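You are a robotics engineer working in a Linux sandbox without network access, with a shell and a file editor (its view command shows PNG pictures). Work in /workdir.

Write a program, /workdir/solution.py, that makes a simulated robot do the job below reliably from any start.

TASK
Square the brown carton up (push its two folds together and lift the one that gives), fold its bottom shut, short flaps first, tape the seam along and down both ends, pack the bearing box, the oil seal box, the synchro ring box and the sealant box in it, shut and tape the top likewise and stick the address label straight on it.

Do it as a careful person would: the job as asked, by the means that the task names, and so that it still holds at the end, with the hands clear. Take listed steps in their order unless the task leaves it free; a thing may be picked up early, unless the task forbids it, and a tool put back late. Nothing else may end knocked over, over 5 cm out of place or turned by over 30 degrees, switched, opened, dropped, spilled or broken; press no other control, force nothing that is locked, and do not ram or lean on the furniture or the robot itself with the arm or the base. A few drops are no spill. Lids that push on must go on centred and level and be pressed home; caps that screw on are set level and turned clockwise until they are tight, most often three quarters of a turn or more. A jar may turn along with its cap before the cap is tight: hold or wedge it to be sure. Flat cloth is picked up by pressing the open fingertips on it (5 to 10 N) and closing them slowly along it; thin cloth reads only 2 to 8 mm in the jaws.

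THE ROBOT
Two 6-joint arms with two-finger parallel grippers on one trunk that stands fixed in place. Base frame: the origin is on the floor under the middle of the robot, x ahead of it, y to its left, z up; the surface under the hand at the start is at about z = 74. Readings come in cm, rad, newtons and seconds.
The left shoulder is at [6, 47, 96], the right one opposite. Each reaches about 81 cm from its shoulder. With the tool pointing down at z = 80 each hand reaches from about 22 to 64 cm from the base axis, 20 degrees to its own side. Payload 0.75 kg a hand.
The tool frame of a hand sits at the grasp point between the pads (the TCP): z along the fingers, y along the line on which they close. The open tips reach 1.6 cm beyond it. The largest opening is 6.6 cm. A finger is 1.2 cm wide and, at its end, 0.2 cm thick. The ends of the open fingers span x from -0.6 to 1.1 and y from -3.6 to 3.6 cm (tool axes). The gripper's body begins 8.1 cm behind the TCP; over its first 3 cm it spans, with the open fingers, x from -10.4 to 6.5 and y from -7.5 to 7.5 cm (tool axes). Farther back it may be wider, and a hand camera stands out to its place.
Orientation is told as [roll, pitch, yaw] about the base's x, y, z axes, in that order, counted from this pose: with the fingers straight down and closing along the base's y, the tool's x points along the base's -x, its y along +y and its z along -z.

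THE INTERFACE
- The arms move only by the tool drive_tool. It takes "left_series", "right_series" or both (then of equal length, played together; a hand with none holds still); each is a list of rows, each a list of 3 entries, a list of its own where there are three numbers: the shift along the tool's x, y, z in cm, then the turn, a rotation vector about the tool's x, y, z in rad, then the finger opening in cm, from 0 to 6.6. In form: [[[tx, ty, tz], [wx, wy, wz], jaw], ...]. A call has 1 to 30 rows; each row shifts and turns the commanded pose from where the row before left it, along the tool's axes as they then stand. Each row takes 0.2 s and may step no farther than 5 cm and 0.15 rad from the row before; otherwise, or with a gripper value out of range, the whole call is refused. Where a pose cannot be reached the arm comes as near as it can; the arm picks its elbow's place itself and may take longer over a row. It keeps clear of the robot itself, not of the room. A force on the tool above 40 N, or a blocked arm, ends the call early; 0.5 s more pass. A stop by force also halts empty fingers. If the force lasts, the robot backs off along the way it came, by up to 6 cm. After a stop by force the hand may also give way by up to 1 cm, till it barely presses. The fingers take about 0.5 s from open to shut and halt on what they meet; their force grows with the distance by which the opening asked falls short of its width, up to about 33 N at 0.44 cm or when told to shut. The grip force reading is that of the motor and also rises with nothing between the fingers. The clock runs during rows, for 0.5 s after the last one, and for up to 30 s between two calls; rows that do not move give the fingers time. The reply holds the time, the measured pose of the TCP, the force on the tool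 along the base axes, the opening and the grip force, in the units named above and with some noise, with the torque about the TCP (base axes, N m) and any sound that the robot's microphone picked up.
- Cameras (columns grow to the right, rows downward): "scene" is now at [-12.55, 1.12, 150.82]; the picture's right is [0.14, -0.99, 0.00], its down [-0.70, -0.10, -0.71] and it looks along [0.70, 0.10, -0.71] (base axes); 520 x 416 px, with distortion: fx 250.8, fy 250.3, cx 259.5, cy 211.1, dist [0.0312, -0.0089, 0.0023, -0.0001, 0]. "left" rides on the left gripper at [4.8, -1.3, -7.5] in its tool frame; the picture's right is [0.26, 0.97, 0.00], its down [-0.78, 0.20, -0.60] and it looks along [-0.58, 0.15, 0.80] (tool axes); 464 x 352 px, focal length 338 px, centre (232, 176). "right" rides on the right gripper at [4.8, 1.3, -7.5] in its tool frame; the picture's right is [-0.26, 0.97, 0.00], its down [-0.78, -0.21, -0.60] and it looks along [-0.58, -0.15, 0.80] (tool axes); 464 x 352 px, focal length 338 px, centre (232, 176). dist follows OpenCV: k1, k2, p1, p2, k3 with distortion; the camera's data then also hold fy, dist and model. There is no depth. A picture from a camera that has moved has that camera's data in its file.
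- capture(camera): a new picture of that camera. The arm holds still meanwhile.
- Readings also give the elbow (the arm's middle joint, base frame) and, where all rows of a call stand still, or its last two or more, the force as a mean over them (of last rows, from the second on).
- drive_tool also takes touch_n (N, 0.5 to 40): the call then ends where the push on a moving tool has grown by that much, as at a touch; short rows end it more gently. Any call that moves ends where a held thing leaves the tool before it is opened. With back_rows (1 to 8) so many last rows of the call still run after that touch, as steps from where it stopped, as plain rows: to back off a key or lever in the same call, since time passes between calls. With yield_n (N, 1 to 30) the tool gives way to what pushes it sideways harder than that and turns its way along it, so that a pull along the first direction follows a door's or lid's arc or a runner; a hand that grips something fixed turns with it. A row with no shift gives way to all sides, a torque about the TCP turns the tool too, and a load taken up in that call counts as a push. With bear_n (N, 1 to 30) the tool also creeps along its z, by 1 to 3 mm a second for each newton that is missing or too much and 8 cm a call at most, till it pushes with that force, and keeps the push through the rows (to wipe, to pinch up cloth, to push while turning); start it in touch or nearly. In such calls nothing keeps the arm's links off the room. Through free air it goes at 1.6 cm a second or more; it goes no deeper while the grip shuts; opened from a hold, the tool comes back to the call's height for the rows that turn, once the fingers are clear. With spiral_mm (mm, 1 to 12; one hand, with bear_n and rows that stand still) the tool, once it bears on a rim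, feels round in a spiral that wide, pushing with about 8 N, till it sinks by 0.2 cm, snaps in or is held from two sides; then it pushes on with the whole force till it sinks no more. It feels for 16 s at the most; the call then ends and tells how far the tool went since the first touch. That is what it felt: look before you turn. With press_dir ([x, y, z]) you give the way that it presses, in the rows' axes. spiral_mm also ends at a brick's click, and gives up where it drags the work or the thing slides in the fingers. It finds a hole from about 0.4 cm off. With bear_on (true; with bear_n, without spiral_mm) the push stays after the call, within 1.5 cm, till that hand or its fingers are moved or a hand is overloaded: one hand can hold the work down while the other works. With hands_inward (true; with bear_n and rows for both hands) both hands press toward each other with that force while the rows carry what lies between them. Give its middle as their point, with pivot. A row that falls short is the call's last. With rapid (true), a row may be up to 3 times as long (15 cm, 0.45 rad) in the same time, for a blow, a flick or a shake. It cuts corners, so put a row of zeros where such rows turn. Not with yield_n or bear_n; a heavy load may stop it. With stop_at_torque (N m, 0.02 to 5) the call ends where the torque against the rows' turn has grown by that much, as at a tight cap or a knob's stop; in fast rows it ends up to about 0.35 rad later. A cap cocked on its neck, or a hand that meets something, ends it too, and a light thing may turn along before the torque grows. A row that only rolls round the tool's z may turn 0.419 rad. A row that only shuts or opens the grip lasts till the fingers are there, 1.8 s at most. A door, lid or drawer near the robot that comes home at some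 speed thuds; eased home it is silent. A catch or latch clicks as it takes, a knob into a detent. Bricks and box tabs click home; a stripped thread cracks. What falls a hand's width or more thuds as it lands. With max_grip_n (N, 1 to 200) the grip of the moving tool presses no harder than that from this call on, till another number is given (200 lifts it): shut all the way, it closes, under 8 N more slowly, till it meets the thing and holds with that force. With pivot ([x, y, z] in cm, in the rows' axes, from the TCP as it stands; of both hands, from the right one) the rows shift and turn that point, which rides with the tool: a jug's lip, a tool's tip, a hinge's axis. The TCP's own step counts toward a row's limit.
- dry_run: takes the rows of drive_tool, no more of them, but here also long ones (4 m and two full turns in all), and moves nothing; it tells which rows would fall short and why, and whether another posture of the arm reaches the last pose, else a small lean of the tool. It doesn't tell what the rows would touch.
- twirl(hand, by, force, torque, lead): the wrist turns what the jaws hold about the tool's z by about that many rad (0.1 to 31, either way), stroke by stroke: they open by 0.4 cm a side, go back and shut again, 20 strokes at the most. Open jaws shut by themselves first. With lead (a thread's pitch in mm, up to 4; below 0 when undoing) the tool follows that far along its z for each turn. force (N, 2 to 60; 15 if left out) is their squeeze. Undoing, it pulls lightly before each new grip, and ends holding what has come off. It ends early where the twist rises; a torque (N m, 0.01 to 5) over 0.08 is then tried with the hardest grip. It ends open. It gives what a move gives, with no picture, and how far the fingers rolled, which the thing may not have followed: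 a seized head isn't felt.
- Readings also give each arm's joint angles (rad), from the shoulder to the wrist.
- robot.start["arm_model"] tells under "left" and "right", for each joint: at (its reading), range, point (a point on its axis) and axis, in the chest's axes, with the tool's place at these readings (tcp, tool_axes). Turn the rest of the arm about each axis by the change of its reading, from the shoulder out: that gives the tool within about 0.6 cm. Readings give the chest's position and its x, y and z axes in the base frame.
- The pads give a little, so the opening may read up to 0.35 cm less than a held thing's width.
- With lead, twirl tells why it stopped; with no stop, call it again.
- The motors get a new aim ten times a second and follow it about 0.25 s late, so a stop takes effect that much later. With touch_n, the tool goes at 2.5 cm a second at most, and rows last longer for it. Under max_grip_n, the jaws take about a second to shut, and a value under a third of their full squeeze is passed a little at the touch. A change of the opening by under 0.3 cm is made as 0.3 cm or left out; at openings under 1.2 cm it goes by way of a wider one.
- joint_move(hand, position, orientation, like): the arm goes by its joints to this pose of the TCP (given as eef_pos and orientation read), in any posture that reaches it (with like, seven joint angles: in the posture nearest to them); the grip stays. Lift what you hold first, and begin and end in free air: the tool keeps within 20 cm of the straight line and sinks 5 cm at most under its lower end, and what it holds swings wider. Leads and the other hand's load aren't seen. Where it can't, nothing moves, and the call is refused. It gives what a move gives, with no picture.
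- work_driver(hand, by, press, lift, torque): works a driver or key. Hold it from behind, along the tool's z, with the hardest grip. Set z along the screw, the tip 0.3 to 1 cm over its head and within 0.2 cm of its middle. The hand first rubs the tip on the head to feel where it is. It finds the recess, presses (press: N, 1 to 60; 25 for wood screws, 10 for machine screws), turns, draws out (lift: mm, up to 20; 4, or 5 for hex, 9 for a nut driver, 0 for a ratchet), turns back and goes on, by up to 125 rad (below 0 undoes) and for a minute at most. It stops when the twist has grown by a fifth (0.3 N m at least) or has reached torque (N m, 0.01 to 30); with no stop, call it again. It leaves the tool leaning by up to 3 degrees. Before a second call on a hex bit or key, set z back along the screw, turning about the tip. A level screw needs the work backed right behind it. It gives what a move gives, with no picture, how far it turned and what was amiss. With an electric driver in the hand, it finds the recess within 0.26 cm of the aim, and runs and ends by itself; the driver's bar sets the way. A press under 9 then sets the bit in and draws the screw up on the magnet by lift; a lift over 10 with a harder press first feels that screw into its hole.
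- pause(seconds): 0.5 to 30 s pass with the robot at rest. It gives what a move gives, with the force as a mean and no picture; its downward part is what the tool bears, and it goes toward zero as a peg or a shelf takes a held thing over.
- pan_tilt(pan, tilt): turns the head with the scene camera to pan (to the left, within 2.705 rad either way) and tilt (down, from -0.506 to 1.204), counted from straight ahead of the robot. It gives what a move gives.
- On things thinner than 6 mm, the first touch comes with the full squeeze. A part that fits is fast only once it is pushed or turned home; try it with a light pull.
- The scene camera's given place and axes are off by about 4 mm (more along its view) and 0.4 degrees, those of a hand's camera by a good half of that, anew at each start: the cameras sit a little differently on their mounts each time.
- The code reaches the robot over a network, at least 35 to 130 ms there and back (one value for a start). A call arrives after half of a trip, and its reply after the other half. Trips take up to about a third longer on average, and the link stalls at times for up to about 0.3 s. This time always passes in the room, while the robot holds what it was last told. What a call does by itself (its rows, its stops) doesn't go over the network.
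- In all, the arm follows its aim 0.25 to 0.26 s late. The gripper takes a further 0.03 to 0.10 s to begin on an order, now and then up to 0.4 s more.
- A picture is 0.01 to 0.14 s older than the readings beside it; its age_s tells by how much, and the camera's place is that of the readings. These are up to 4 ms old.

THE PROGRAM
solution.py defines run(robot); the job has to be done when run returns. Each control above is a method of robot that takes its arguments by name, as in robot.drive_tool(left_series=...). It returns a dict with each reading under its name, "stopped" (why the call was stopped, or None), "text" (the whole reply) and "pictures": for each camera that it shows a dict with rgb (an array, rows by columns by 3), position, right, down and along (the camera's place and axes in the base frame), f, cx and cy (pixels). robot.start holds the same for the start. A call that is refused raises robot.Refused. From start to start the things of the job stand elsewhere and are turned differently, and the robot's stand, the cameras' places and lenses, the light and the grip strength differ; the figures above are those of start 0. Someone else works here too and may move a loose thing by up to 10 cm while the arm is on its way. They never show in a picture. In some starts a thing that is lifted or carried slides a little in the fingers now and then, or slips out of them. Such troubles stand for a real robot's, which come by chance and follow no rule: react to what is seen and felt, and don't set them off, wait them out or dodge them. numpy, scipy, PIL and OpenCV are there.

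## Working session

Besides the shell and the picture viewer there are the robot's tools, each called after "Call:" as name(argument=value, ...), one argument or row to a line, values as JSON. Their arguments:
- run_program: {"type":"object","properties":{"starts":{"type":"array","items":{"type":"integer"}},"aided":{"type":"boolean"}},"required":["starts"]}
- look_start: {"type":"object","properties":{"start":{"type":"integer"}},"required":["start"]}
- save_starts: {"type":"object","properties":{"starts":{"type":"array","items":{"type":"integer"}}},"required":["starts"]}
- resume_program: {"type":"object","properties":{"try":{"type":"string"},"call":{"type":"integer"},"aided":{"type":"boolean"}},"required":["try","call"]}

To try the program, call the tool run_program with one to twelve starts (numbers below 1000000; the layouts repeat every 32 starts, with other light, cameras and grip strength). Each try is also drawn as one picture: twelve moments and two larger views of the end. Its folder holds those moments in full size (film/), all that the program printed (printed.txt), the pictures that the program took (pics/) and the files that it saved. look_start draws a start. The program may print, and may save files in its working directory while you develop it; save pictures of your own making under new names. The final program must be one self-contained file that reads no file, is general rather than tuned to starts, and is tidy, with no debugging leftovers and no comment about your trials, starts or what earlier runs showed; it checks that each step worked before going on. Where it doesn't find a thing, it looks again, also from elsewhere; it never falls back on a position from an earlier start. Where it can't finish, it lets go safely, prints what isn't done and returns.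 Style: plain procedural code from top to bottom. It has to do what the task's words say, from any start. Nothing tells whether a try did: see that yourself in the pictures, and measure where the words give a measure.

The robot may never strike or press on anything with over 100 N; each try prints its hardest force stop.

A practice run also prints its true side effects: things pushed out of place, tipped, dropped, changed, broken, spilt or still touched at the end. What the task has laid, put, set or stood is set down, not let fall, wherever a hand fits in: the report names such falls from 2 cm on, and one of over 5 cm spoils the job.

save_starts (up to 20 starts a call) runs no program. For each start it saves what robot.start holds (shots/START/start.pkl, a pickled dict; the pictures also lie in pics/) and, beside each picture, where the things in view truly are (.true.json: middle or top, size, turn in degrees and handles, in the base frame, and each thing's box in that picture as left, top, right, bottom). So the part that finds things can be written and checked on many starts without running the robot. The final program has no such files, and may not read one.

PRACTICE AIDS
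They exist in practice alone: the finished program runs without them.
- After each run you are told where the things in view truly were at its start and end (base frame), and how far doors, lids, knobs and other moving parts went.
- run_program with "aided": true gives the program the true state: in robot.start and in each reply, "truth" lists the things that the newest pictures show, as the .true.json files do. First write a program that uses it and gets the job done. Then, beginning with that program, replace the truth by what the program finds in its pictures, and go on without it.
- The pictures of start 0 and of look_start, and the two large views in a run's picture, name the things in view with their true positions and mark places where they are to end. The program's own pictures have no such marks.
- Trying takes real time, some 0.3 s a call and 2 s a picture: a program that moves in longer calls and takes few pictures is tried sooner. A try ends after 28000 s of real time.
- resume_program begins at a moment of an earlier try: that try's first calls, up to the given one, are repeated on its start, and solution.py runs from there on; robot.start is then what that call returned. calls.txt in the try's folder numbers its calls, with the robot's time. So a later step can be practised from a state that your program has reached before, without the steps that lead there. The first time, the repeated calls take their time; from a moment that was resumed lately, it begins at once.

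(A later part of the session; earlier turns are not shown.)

```bash
cd /workdir; cat dev/lib.py dev/vis.py dev/fake.py; ls old old/src_ctx8; cat solution.py | tail -80
```

```text
import glob,re
for f in sorted(glob.glob('/workdir/src/*.py')): exec(compile(re.sub(r'(?m)^( *)#D ',r'\1',open(f).read()) if globals().get('WITH_D') else open(f).read(),f,'exec'))
exec(open('/workdir/dev/lib.py').read())
import json,time,sys
sys.path.insert(0,'/workdir/dev'); from layouts import things, flatpose
class Still:
    def __init__(s,pics): s.pics=pics
    def capture(s,camera): return {'pictures':s.pics}
    def pan_tilt(s,**k): return state['reply']
def shot(s):
    d=pickle.load(open('/workdir/shots/%d/start.pkl'%s,'rb')); r=Still(d['pictures']); r.start=d; begin(r); return things(s)
LOGS={}
def frames(run):
    """(number, camera, truth) for every capture of a run; sets the state up for look()"""
    d=glob.glob('/workdir/runs/%s*'%run)[0]; D=pickle.load(open(d+'/log.pkl','rb')); reply=None
    files=sorted(f for f in glob.glob(d+'/pics/*.png') if '/000_' not in f); caps=[c for c in D['calls'] if c[1]=='capture']
    k=0
    for n,name,aim,args,out in D['calls']:
        if 'left_eef_pos' in out: reply=out
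        if name=='capture':
            f=files[k]; k+=1; assert args['camera'] in f,(f,n)
            if reply is None: continue
            pic=json.load(open(f[:-3]+'json')); pic={a:np.array(b) if isinstance(b,list) else b for a,b in pic.items()}; pic['rgb']=cv2.imread(f)[...,::-1].copy()
            r=Still({args['camera']:pic}); r.start=reply; begin(r)
            if n in D['log']: state.update({a:b for a,b in D['log'][n].items() if a not in('reply',)})
            yield n,args['camera'],{t['name'].replace('brown carton ',''):t for t in out.get('truth',[])}
def draw(pic,pts,centre,h=60,size=400,text=''):
    u,v=project(pic,centre).astype(int); im=np.pad(pic['rgb'],((300,300),(300,300),(0,0)))[v+300-h:v+300+h,u+300-h:u+300+h]
    im=cv2.resize(im,(size,size),interpolation=cv2.INTER_CUBIC); k=size/2/h
    for p in (project(pic,pts).reshape(-1,2)-(u-h,v-h)+.5)*k: cv2.circle(im,(int(p[0]),int(p[1])),1,(0,255,255),-1)
    cv2.putText(im,text,(3,14),0,.45,(255,0,255),1); return im
def sheet(ims,cols=4,out='/workdir/pics/a.png'):
    ims=list(ims)+[ims[0]*0]*(-len(ims)%cols)
    cv2.imwrite(out,np.vstack([np.hstack(ims[i:i+cols]) for i in range(0,len(ims),cols)])[...,::-1])
# kinematic stand-in: follows rows exactly, notes the least slack and clearance per tag
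exec(open('/workdir/dev/lib.py').read())
class Fake:
    class Refused(Exception): pass
    def __init__(s):
        s.pose={h:(vec(30,50*SIDE[h],108),tilted(heading(0),.5)) for h in HANDS}; s.flip={h:False for h in HANDS}; s.jaw={h:6.6 for h in HANDS}
        s.worst={}; s.start=s.reply()
    def reply(s):
        r={'stopped':None,'text':''}
        for h in HANDS:
            p,R=s.pose[h]; q=joints_for(h,p,R,s.flip[h]); g=-SIDE[h]
            r[h+'_eef_pos']=p; r[h+'_orientation']=Rot.from_matrix(R@POINTING_DOWN).as_euler('xyz'); r[h+'_finger_gap']=s.jaw[h]
            r[h+'_joint angles']=[g*q[0],q[1],0,q[2],g*q[3],q[4],g*q[5]]; r[h+'_contact_force']=[0,0,0]
        return r
    def note(s,h,jump=0):
        p,R=s.pose[h]; q=joints_for(h,p,R,s.flip[h])
        v=[1.2-q[1],q[2]-.55,3-q[2],3.05-abs(q[3]),2.15-q[4],q[4]+1.8,3.05-abs(q[5]),.6-jump]
        d=np.linalg.norm(p-20*R[:,2]-SHOULDER[h])
        if d>60: v[1]=(60-d)/10
        k=int(np.argmin(v)); w=s.worst.get(h,(9,'',0))
        s.worst[h]=(min(w[0],v[k]),['q2','far','near','q5','q6','q6-','q7','jump'][k] if v[k]<w[0] else w[1],max(w[2],d))
    def drive_tool(s,**k):
        for h in HANDS:
            for t,w,j in k.get(h+'_series',[]):
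                p,R=s.pose[h]; q0=joints_for(h,p,R,s.flip[h]); s.pose[h]=(p+R@t,R@Rot.from_rotvec(w).as_matrix()); s.jaw[h]=j
                s.note(h,np.abs(joints_for(h,*s.pose[h],s.flip[h])-q0).max()/3)
        return s.reply()
    def joint_move(s,hand,position,orientation,like):
        s.pose[hand]=(vec(*position),Rot.from_euler('xyz',orientation).as_matrix()@POINTING_DOWN); s.flip[hand]=like[5]<0; s.note(hand)
        return s.reply()
def brief(*a): pass
def rep(*a): pass
def truth(*a): pass
def tape_st(*a): pass
def see_gun_in_hand(): return state['grip']
def travel(hand,pose,flip=False):
    r=state['robot']; r.pose[hand]=pose[:2]; r.flip[hand]=flip; r.note(hand); state['reply']=r.reply(); restart(hand,pose[:2])
def correct(*a,**k): pass
def trial(fn,*a):
    r=state['robot']; r.worst={}
    fn(*a)
    return ' '.join('%s%5.2f %-4s %2.0f'%(h[0],*r.worst[h]) for h in HANDS if h in r.worst)
def watch_gun(*a): pass
old:
b_truth.py
src_ctx8

old/src_ctx8:
a_core.py
b_truth.py
c_open.py
d_flaps.py
e_tape.py
f_pack.py
g_label.py
z_dbg.py
        def g(**k):
            try: out = f(**k)
            except s.Refused as e:
                DBG['n'] += 1; print('REFUSED', name, str(e)[:200]); raise
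            DBG['n'] += 1
            if out.get('stopped'): print('#%d STOP' % DBG['n'], name, out['stopped'][:110])
            if 'out of reach' in out['text']: print('#%d OUT OF REACH' % DBG['n'], [l[:150] for l in out['text'].split('\n') if 'out of reach' in l])
            snd = [l[:100] for l in out['text'].split('\n') if 'sound' in l]
            if snd: print('#%d' % DBG['n'], snd)
            DBG['calls'].append((DBG['n'], name, copy.deepcopy(state.get('aim')), {a: b for a, b in k.items() if 'series' not in a}, {a: b for a, b in out.items() if a != 'pictures'}))
            if 'truth' in out: DBG['truth'] = {t['name'].replace('brown carton ', ''): t for t in out['truth']}
            return out
        return g
def mark(tag=''):
    DBG['log'][DBG['n']] = copy.deepcopy({k: v for k, v in state.items() if k != 'robot'})
    if tag: DBG['marks'][tag] = DBG['n']; print('MARK', tag, 'call', DBG['n'])
def force(h):
    r = state['reply']; return np.array(r.get(h + '_mean force', r[h + '_contact_force']), float)
def rep(tag, *hands):
    mark()
    for h in hands or HANDS:
        p, R = measured(h); a, Ra = state['goal'][h]
        print('#%d %s %s tip' % (DBG['n'], tag, h[0]), tip(h).round(1), 'miss', (p - a).round(1), np.degrees(rotvec(R @ Ra.T)).round(0), 'trim', state['trim'][h][:3].round(1), 'F', force(h).round(0), 'gap', gap(h), 'q', joints(h).round(1))
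def truth(cam='scene'):
    state['robot'].capture(camera=cam); mark()
    return DBG.get('truth', {})
def true_carton(T):
    th = None
    for k in ('left wall', 'right wall'):
        if k in T: th = np.radians(T[k]['now'])
    if 'back wall' in T: th = np.radians(180 - T['back wall']['now'])
    if th is None: th = np.pi / 2
    X, Y, Z = np.eye(3); e = vec(np.cos(th), 0, np.sin(th)); ne = vec(-np.sin(th), 0, np.cos(th))
    mid = {'front': (11 * X - .175 * Z, -X, 5.05), 'right': (22 * X + 7.5 * e - .175 * ne, -e, 4.68), 'back': (11 * X + 15 * e + .175 * Z, X, 5.05), 'left': (7.5 * e + .175 * ne, e, 4.68)}
    m, w = [], []
    for n, (c, ax, d) in mid.items():
        for end, sg in (('bottom', -1), ('top', 1)):
            t = T.get('%s %s flap' % (n, end))
            if t: m += [c + sg * d * Y, c + sg * d * Y - sg * 6 * ax]; w += [vec(*t['pivot']), vec(*t['pivot']) + 6 * vec(*t['axis'])]
        t = T.get(n + ' wall')
        if t: m += [c, c - 6 * Y]; w += [vec(*t['centre']), vec(*t['centre']) + 6 * vec(*t['axis'])]
    if not m:
        t = T['inside']; a = np.radians(t['yaw']); R = turn(UP, a)
        return vec(t['top'][0], t['top'][1], 74.35) + R @ vec(-11, 4.5, 0), R, np.radians(2)
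    m, w = np.array(m), np.array(w)
    R = Rot.align_vectors(w - w.mean(0), m - m.mean(0))[0].as_matrix()
    o = w.mean(0) - R @ m.mean(0)
    return o, R, th
def brief(tag='', *hands):
    T = DBG['truth']; mark()
    try: o, R, th = true_carton(T)
    except Exception as e: print(tag, 'no carton truth'); return T, None, None
    c = o + R @ vec(11 + 7.5 * np.cos(th), 0, 7.5 * np.sin(th))
    print('#%d' % DBG['n'], tag, 'A', o.round(1), 'c', c.round(1), 'yaw %.0f up %.0f' % (np.degrees(bearing(R[:, 0])), np.degrees(np.arcsin(R[2, 0]))), 'v', R[:, 1].round(2), 'th %.0f' % np.degrees(th), ' '.join('%s=%.0f' % (k.replace(' bottom flap','B').replace(' top flap','T'), t['now']) for k, t in sorted(T.items()) if 'flap' in k and abs(t['now']) > 1.5), *['%s %s' % (h[0], tip(h).round(1)) for h in hands])
    return T, c, R
def need(ok, what):
    if not ok: raise Failed(what)
def run(robot):
    begin(Proxy(robot))
    if 'truth' in robot.start: DBG['truth'] = {t['name'].replace('brown carton ', ''): t for t in robot.start['truth']}
    if FROM:
        d = glob.glob('/workdir/runs/%03d_*' % FROM[0])[0]
        old = pickle.load(open(d + '/log.pkl', 'rb'))
        state.update(old['log'][FROM[1]]); DBG['n'] = FROM[1]
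        DBG['log'] = {k: v for k, v in old['log'].items() if k <= FROM[1]}
        if 'left_eef_pos' in robot.start: state['reply'] = robot.start
    try: main(state['robot'])
    except Failed as e: print('FAILED', e)
    finally:
        mark(); pickle.dump(DBG, open('log.pkl', 'wb'))
def main(robot):
    park('left'); park('right'); survey()
    tube=pry(); raise_tube(*tube); crease_tube(); mark('square')
    park('right'); A,u,th=see_tube(); need(th>1.3,'square')
    state['place']=free_place(-11)
    stand_up(A,u); mark('stood')
    c,f,fl=see_box(); note_box(c+0*UP,f,(23,17,25.5)); brief('stood')
    crease_short_flaps(c,f,0); c,f,fl=see_box(); brief('creased')
    tuck_short_flaps(c,f,0); c,f,fl=see_box(); brief('tucked'); need(fl['left']>.5,'tuck')
    close_long_flaps(c,f,np.degrees(fl['right'])); brief('held','left'); truth()
```

```bash
cd /workdir; cat old/b_truth.py; ls runs | tail -20; cat runs/080*/printed.txt | head -150 | cut -c1-210 | grep -n -i -E "wall|on |edge|over|top|past|lean|cut|away|beside" | head -50
```

```text
# ================= perception from the truth (development only)
BOXES = {'bearing box': (5.2, 5.2, 2.2), 'oil seal box': (5.5, 5.5, 2.0), 'synchro ring box': (5.6, 5.6, 3.0), 'sealant box': (11.5, 3.4, 2.8)}
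def head(pan, tilt=0.85):
    state['reply'] = state['robot'].pan_tilt(pan=pan, tilt=tilt)
def survey():
    T = dict(DBG['truth'])
    for pan in (0.2, -0.35):
        head(pan); T.update(truth())
    head(-0.15)
    for name, key, h in (('order board', 'board', 4.0), ('red tape gun', 'gun', None)):
        t = T[name]; size = vec(*t['size']); c = vec(*t['centre'])
        if h: size[2] = h; c[2] = TABLE + h / 2
        state['obstacles'][key] = (c, turn(UP, np.radians(t['yaw'])), size)
    t = T['red tape gun']; G = turn(UP, np.radians(t['yaw']))
    state['gun'] = (vec(*t['centre']) + G @ vec(14.15, -5.05, 0), G)
    t = T['address label']; f = heading(np.radians(t['yaw'] + 90))
    state['label'] = (vec(*t['centre']) - 5.7 * f, f)
    state['obstacles']['feeder'] = (vec(*t['centre']) + 2.6 * f - 3.75 * UP, turn(UP, bearing(f)), (12, 12, 7.5))
    state['boxes'] = {k: (vec(*T[k]['centre']), np.radians(T[k]['yaw'])) for k in BOXES}
def see_tube():
    """fold A on the table, direction from A to B, wall angle"""
    T = truth(); o, R, th = true_carton(T)
    return level(o) + TABLE * UP, unit(level(R[:, 0])), th
def see_box():
    """centre, level direction of the long axis (away from the robot), flap angles by place"""
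    T = truth(); o, R, th = true_carton(T)
    c = o + R @ vec(11 + 7.5 * np.cos(th), 0, 7.5 * np.sin(th))
    f = unit(level(R[:, 0])); s = np.sign(f[0]); f = f * s
    end = 'top' if R[2, 1] > 0 else 'bottom'
    back_left = R[:, 2] @ np.cross(UP, f) > 0
    names = {'far': 'right' if s > 0 else 'left', 'near': 'left' if s > 0 else 'right', 'left': 'back' if back_left else 'front', 'right': 'front' if back_left else 'back'}
    return c, f, {k: np.radians(T.get('%s %s flap' % (v, end), {'now': np.nan})['now']) for k, v in names.items()}
def gun_in_hand():
    t = DBG['truth']['red tape gun']; p, R = measured('right')
    return R.T @ (vec(*t['centre']) - p), R.T @ (vec(*t['handles'][0]) - p)
def see_gun_in_hand():
    truth('right'); truth()
    c, h = gun_in_hand(); Y = vec(0, 1, 0)
    X = unit((c - h) * vec(1, 0, 1)); G = np.stack([X, Y, np.cross(X, Y)], 1)
    o = c + G @ vec(14.15, -5.05, 0)
    print('grip', G.T @ -o, 'tau', np.degrees(np.arcsin(X[2])).round())
    return G.T @ -o, G.T
def tape_st(tag, top, f):
    T = DBG['truth']; B = np.stack([f, np.cross(UP, f), UP]); p, R = measured('right'); Gm = R @ state['grip'][1].T
    true = ''
    if 'red tape gun' in T:
        t = T['red tape gun']; d = vec(*t['centre']) - vec(*t['handles'][0])
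        G = Rot.align_vectors([d, Gm[:, 1]], [vec(9.3, 1.75, 0), vec(0, 1, 0)], weights=[1, 10])[0].as_matrix()
        true = (B @ (vec(*t['centre']) + G @ vec(14.15, -5.05, 0) - top)).round(1)
    o, Rc, th = true_carton(T); mark()
    print('#%d' % DBG['n'], tag, 'nom', (B @ (p - Gm @ state['grip'][0] - top)).round(1), 'true', true, 'trim', state['trim']['right'][:3].round(1), 'gap', gap('right'), 'tau %.0f' % np.degrees(np.arcsin(state['grip'][1][0, 2])), 'box', (B @ (o + Rc @ vec(11, 0, 7.5) - top))[:2].round(1), [round(t['now']) for k, t in T.items() if 'flap' in k and t['now'] > 30 and ('front' in k or 'back' in k)])
def see_small_box(name):
    T = truth()
    if name not in T: head(0.25); T = truth(); head(-0.15)
    t = T[name]; return vec(*t['centre']) + BOXES[name][2] / 2 * UP, np.radians(t['yaw'])
def watch_gun(pressing=True):
    T = DBG['truth']
    if 'red tape gun' not in T: T = truth()
    c, h = gun_in_hand(); Y = vec(0, 1, 0)
    X = unit((c - h) * vec(1, 0, 1)); G = np.stack([X, Y, np.cross(X, Y)], 1)
    grip = G.T @ -(c + G @ vec(14.15, -5.05, 0))
    if pressing: grip[:2] = state['grip'][0][:2]
    state['grip'] = (grip, G.T)
066_start15
067_start15
068_start15
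069_start15
070_start15
071_start15
072_start15
073_start15
074_start15
075_start15
076_start15
077_start15
078_start15
079_start15
080_start15
081_start15
082_start0
082_start12
082_start20
082_start3
2:MARK hover call 125
3:#128 beside nom [14.6 -0.2 -5.3] true [14.6 -0.2 -5.4] trim [-0.   0.2  2.2] gap 2.16 tau 8 box [ 0.  -0.2] [88, 86]
4:#131 wall nom [12.2 -0.5 -4.9] true [12.5 -0.5 -5. ] trim [-0.9  0.6  3.2] gap 2.16 tau 8 box [ 0.  -0.2] [89, 87]
6:#140 over nom [ 8.3 -0.   1.4] true [ 8.5 -0.   1.4] trim [-0.5 -0.   2.2] gap 2.16 tau 8 box [-1.3 -0.1] [90, 88]
7:#145 top nom [1.5 0.2 0.9] true [2.1 0.2 1. ] trim [-0.5  0.2 -0.3] gap 2.16 tau 9 box [-1.3 -0.1] [90, 90]
8:#147 left on nom [1.4 0.1 0.8] true [ 2.2 -0.   1. ] trim [-0.5  0.2 -0.3] gap 2.16 tau 9 box [-1.3 -0.1] [90, 90]
10:#153 top nom [-11.2   0.1   0.1] true [-8.9  0.1  1. ] trim [-0.4  0.  -0.6] gap 2.3 tau 7 box [-1.3 -0.1] [90, 90]
11:#156 past nom [-15.9   0.1  -0.8] true [-15.7   0.1  -0.8] trim [-0.1 -0.2  1.3] gap 2.16 tau 9 box [-1.3 -0.1] [90, 90]
12:#158 lean nom [-14.9   0.1  -2.7] true [-13.9   0.1  -2.7] trim [ 0.2 -0.   0.7] gap 2.16 tau 7 box [-1.3 -0.1] [90, 90]
13:#160 wall nom [-12.   -0.1  -2.7] true [-12.9  -0.1  -4.4] trim [ 0.9 -0.1  0.8] gap 2.38 tau 7 box [-0.5 -0.1] [90, 90]
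15:#166 cut nom [-12.6   0.5  -5.5] true [-14.7   0.5  -6.2] trim [ 1.3 -0.2  1.7] gap 2.38 tau 9 box [ 0.4 -0.2] [90, 90]
16:#169 away nom [-16.5 -11.7  -1.4] true [-18.9 -11.7  -2.7] trim [-0.  -0.1  0.8] gap 2.38 tau 9 box [ 0.4 -0.2] [90, 90]
27:MARK on end call 200
53:{'name': 'bearing box', 'centre': [37.0, -20.4, 75.8], 'size': [5.2, 5.2, 2.2], 'yaw': 2.0, 'tilt': 0, 'foot_top_z': [74.7, 76.9]}
65:{'name': 'oil seal box', 'centre': [43.3, -20.5, 75.3], 'size': [5.5, 5.5, 2.0], 'yaw': 1.0, 'tilt': 0, 'foot_top_z': [74.3, 76.3]}
77:{'name': 'synchro ring box', 'centre': [49.6, -20.7, 76.2], 'size': [5.6, 5.6, 3.0], 'yaw': -90.0, 'tilt': 0, 'foot_top_z': [74.7, 77.7]}
89:{'name': 'sealant box', 'centre': [41.1, -20.6, 78.7], 'size': [11.5, 3.4, 2.8], 'yaw': 180.0, 'tilt': 4, 'foot_top_z': [76.9, 80.5]}
109:MARK hover call 486
110:#489 beside nom [14.6 -0.2 -5.5] true [14.6 -0.2 -5.6] trim [-0.   0.2  2.4] gap 2.16 tau 7 box [-0. -0.] [90, 88, 90]
111:#492 wall nom [12.2 -0.3 -4.9] true [12.6 -0.3 -4.9] trim [-0.7  0.7  3.3] gap 2.16 tau 7 box [-0. -0.] [90, 88, 90]
113:#501 over nom [8.1 0.6 1.5] true [8.7 0.7 1.3] trim [-0.4  0.1  1.7] gap 2.16 tau 13 box [-0.1 -0. ] [90, 88, 90]
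114:#506 top nom [ 1.2 -0.   0.3] true [ 3.5 -0.   0.9] trim [-0.8  0.2 -0.6] gap 2.3 tau 11 box [-0.1 -0. ] [90, 90, 90]
115:#508 left on nom [ 1.1 -0.   0.3] true [3.5 0.  1. ] trim [-0.8  0.2 -0.6] gap 2.3 tau 11 box [-0.1 -0. ] [90, 90, 90]
117:#514 top nom [-11.3   0.1   0.1] true [-8.4  0.1  0.9] trim [-0.6 -0.  -0.2] gap 2.3 tau 10 box [-0.1 -0. ] [90, 90, 90]
118:#517 past nom [-15.6   0.1  -0. ] true [-15.1   0.1  -0. ] trim [-0.2  0.1  0.8] gap 2.16 tau 10 box [-0.1 -0. ] [90, 90, 90]
119:#519 lean nom [-14.1   0.5  -2.7] true [-12.7   0.6  -3.1] trim [-0.2  0.1  0.6] gap 2.16 tau 11 box [-0.1 -0. ] [90, 90, 90]
120:#521 wall nom [-13.2   0.1  -3.5] true [-12.4   0.1  -4.7] trim [0.8 0.2 1.1] gap 2.23 tau 12 box [-0.1 -0. ] [90, 90, 90]
122:#527 cut nom [-12.5   0.7  -5.3] true [-14.5   0.7  -6.7] trim [ 1.8 -0.3  1.4] gap 2.38 tau 15 box [ 0.9 -0. ] [90, 90, 90]
123:#530 away nom [-16.4 -11.7  -1.5] true [-18.1 -11.7  -3.3] trim [-0.2 -0.   0.8] gap 2.38 tau 18 box [ 0.9 -0. ] [90, 90, 90]
132:over [ 41.5 -11.6  91.8] 0.0 {'centre': [45.9, -12.1, 88.3], 'size': [7.6, 11.4, 0.0], 'yaw': -94.0, 'tilt': 43}
```

```bash
cd /workdir; cat runs/081*/printed.txt | cut -c1-200 | head -60; ls runs/081*/pics runs/081*/; cat /tmp/v8.py | head -40
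```

```text
grip [-18.21   2.73   0.01] tau 5.0
MARK hover call 126
#129 beside nom [13.7  0.2 -6.1] true [13.8  0.2 -6. ] trim [-0.2 -0.   2.6] gap 2.16 tau 5 box [-0.  -0.3] [90, 88]
#137 wall 8.2 nom [10.3 -0.1 -5. ] true [12.4 -0.1 -4.8] trim [-0.1  1.5  2.6] gap 2.27 tau 5 box [-0.  -0.3] [90, 88]
#138 on 8.1 nom [ 8.9  0.3 -4.8] true [11.4  0.3 -4.7] trim [-0.1  1.2  3.2] gap 2.3 tau 5 box [-0.9 -0.2] [90, 88]
#139 on 8.2 nom [ 9.   0.2 -3.1] true [11.4  0.2 -3. ] trim [-0.1  0.9  3.3] gap 2.3 tau 5 box [-0.9 -0.2] [90, 88]
#140 on 8.2 nom [ 9.   0.2 -2. ] true [11.5  0.2 -1.9] trim [-0.1  0.7  3.3] gap 2.3 tau 5 box [-0.9 -0.2] [90, 88]
#141 on 8.2 nom [ 9.   0.3 -1. ] true [11.5  0.3 -0.9] trim [-0.2  0.5  3.3] gap 2.3 tau 5 box [-0.9 -0.2] [90, 88]
#142 on 8.3 nom [8.5 0.4 0.2] true [10.7  0.4  0.3] trim [-0.2  0.4  3. ] gap 2.3 tau 5 box [-0.9 -0.2] [90, 88]
#143 edge nom [8.9 0.3 0.5] true [10.7  0.4  0.4] trim [-0.2  0.2  3.1] gap 2.27 tau 5 box [-0.9 -0.2] [90, 88]
#145 over nom [ 9.7 -0.4  0.5] true [10.6 -0.4  0.4] trim [-1.1  0.6  2.1] gap 2.2 tau 5 box [-0.9 -0.2] [90, 88]
#149 top nom [ 1.7 -0.   0.8] true [ 3.6 -0.   1.1] trim [-0.5  0.2  0. ] gap 2.23 tau 4 box [-0.9 -0.2] [90, 89]
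#151  l tip [38.9 -5.9 91.5] miss [ 0.3 -0.1  1.2] [-3. -1.  1.] trim [0.2 0.2 0. ] F [-3.  3. 12.] gap 0.0 q [-0.8  0.7  1.5 -1.7  0.8  2.2]
#157 top nom [-12.8  -0.    0.2] true [-9.5 -0.   1.1] trim [-0.3  0.1 -0.5] gap 2.38 tau 2 box [-0.9 -0.1] [89, 90]
#159 past nom [-16.7  -0.5  -2.2] true [-16.6  -0.5  -2.7] trim [-0.  -0.1  1.1] gap 2.2 tau 2 box [-0.9 -0.1] [89, 90]
#161 lean nom [-14.3  -0.   -2.3] true [-13.6  -0.   -2.8] trim [0.2 0.  0.6] gap 2.2 tau 2 box [-0.9 -0.1] [89, 90]
#163 wall 11.8 nom [-12.9   0.   -2.4] true [-13.5   0.   -4.2] trim [ 0.2 -0.   0.7] gap 2.34 tau 2 box [-0.9 -0.1] [89, 90]
#164 on 11.7 nom [-12.7   0.4  -2.9] true [-13.5   0.4  -5. ] trim [ 0.2 -0.1  0.6] gap 2.38 tau 2 box [-0.9 -0.1] [89, 90]
#165 on 11.8 nom [-12.6   0.2  -3.9] true [-13.2   0.2  -5.9] trim [ 0.2 -0.2  0.6] gap 2.38 tau 2 box [-0.9 -0.1] [89, 90]
#168 cut nom [-13.    0.1  -4.5] true [-15.3   0.1  -5.5] trim [ 0.2 -0.   1.7] gap 2.38 tau 3 box [-0.6 -0.2] [89, 90]
#171 away nom [-16.4 -12.1  -1.6] true [-17.9 -12.1  -2.9] trim [-0.1 -0.1  0.8] gap 2.3 tau 3 box [-0.6 -0.2] [89, 90]
MARK taped call 172
MARK back call 182
label (0.25, 'left', (-0.5, -1.5707963267948966), True, True)
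pinched [58.8 17.1 82.1] [-11.   2.  20.] [ 3. -0.  1.] [[63.5, 18.0, 82.2], -90.0, 0]
off [48.2 19.9 87.7] [ 6. -3. -7.] [1. 0. 1.] [[52.1, 20.8, 85.1], -89.0, 36]
over [ 38.7 -11.8  97.7] [  4. -11.   0.] [ 1. -0.  1.] [[42.4, -12.6, 95.3], -98.0, 37]
down [ 35.9 -11.7  93.4] [0. 4. 4.] [ 2. -1.  0.] [[40.4, -12.5, 93.1], -97.0, 2]
held [ 35.9 -11.6  93.3] [-4. 10.  8.] [ 0. -6. 24.] [[40.4, -12.4, 93.1], -97.0, 1]
out 1.5 [ 35.5 -10.9  93. ] [  6. -11.   6.] [ 1.  0. 20.] [[40.2, -11.7, 92.5], -97.0, 1]
out 3.0 [ 34.5 -10.1  93. ] [  6. -10.   5.] [ 1. -0. 20.] [[40.1, -11.7, 92.3], -97.0, 1]
out 4.5 [33.2 -9.1 93. ] [  6. -10.   5.] [ 0.  0. 19.] [[40.1, -11.6, 92.3], -97.0, 1]
out 6.0 [32.  -8.2 93.1] [ 6. -9.  4.] [ 0.  0. 19.] [[40.1, -11.6, 92.3], -97.0, 1]
up [28.4 -6.8 97.5] [  3. -10.  -3.] [ 0. -0. 21.] [[40.1, -11.6, 92.3], -97.0, 1]
done [ 30.7  50.  106.2] [0. 1. 0.] [4. 0. 4.] [[40.1, -12.3, 92.0], -97.0, 1]
runs/081_start15/:
calls.txt
film
film.png
log.pkl
pics
printed.txt
solution.py

runs/081_start15/pics:
141_scene.json
141_scene.png
160_right.json
160_right.png
161_scene.json
161_scene.png
212_scene.json
212_scene.png
224_scene.json
224_scene.png
227_right.json
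227_right.png
237_scene.json
237_scene.png
239_scene.json
239_scene.png
243_scene.json
243_scene.png
249_scene.json
249_scene.png
255_scene.json
255_scene.png
258_scene.json
258_scene.png
260_scene.json
260_scene.png
262_scene.json
262_scene.png
264_scene.json
264_scene.png
265_left.json
265_left.png
267_scene.json
267_scene.png
283_scene.json
283_scene.png
exec(open('/workdir/dev/vis.py').read())
rng=np.random.default_rng(0); ims=[]
def true_state(T):
    o,R,th=true_carton(T); c=o+R@vec(11+7.5*np.cos(th),0,7.5*np.sin(th)); now=lambda k,d: np.radians(T.get(k,{'now':d})['now'])
    if abs(R[2,1])>.8:
        f=unit(level(R[:,0])); s=np.sign(f[0]); f=f*s; end='top' if R[2,1]>0 else 'bottom'; bl=R[:,2]@np.cross(UP,f)>0
        names={'far':'right' if s>0 else 'left','near':'left' if s>0 else 'right','left':'back' if bl else 'front','right':'front' if bl else 'back'}
        sh={k:now('%s %s flap'%(v,end),90) for k,v in names.items()}; sh.update(walls=np.pi/2,lower=np.pi/2 if end=='top' else 0)
        return c,bearing(f),sh,np.eye(3)
    sh=dict(walls=th,lower=0,right=0,far=0,left=0,near=0)
    if abs(R[2,0])>.8: sh['lower']=np.pi/2; return c,bearing(-R[:,1]),sh,ON_END
    return c,bearing(R[:,0]),sh,LYING
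if __name__=='__main__':
  err=None
  for run in sys.argv[1:]:
    for n,cam,T in frames(run):
        if cam!='scene': continue
        try: c,yaw,sh,att=true_state(T)
        except Exception as e: continue
        calibrate(); pic=look(); t=time.process_time()
        guess=dict(sh); rg={}
        if att is LYING: rg={'walls':(max(0,np.degrees(sh['walls'])-20),np.degrees(sh['walls'])+20)}; guess['walls']+=.1
        elif att is not ON_END:
            for k in FLAP_NAMES:
                d=np.degrees(sh[k])
                if abs(d)>5: rg[k]=(d-27,min(92,d+30)); guess[k]=min(np.pi/2,guess[k]+rng.normal()*.15)
        m,y,s2,share=fit_carton(pic,guess,rg,att,level(c)+74*UP+vec(*rng.uniform(-5,5,2),0),yaw+rng.uniform(-.15,.15),9,.3)
        print(run,n,'%s'%(m-c)[:2],'%5.1f'%np.degrees(y-yaw),'share %.2f'%share,' '.join('%s %.0f/%.0f'%(k,np.degrees(s2[k]),np.degrees(sh[k])) for k in rg),'t %.2f'%(time.process_time()-t))
        ims.append(draw(pic,outline(m+carton_faces(s2,att)@turn(UP,y).T,pic['position'])[0],c,70,300,text='%s %d'%(run,n)))
  sheet(ims[::max(1,len(ims)//15)][:15],5)
```

```bash
cd /workdir; python3 - <<'E'
import cv2,numpy as np
d='runs/081_start15/pics/'
ims=[]
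for n in ('224_scene','237_scene','283_scene'):
    im=cv2.imread(d+n+'.png'); ims.append(cv2.resize(im[120:300,180:360],(450,450),interpolation=cv2.INTER_CUBIC))
im=cv2.imread(d+'227_right.png'); ims.append(cv2.resize(im,(594,450)))
cv2.imwrite('pics/a.png',np.hstack(ims))
E
```

```text
(no output)
```

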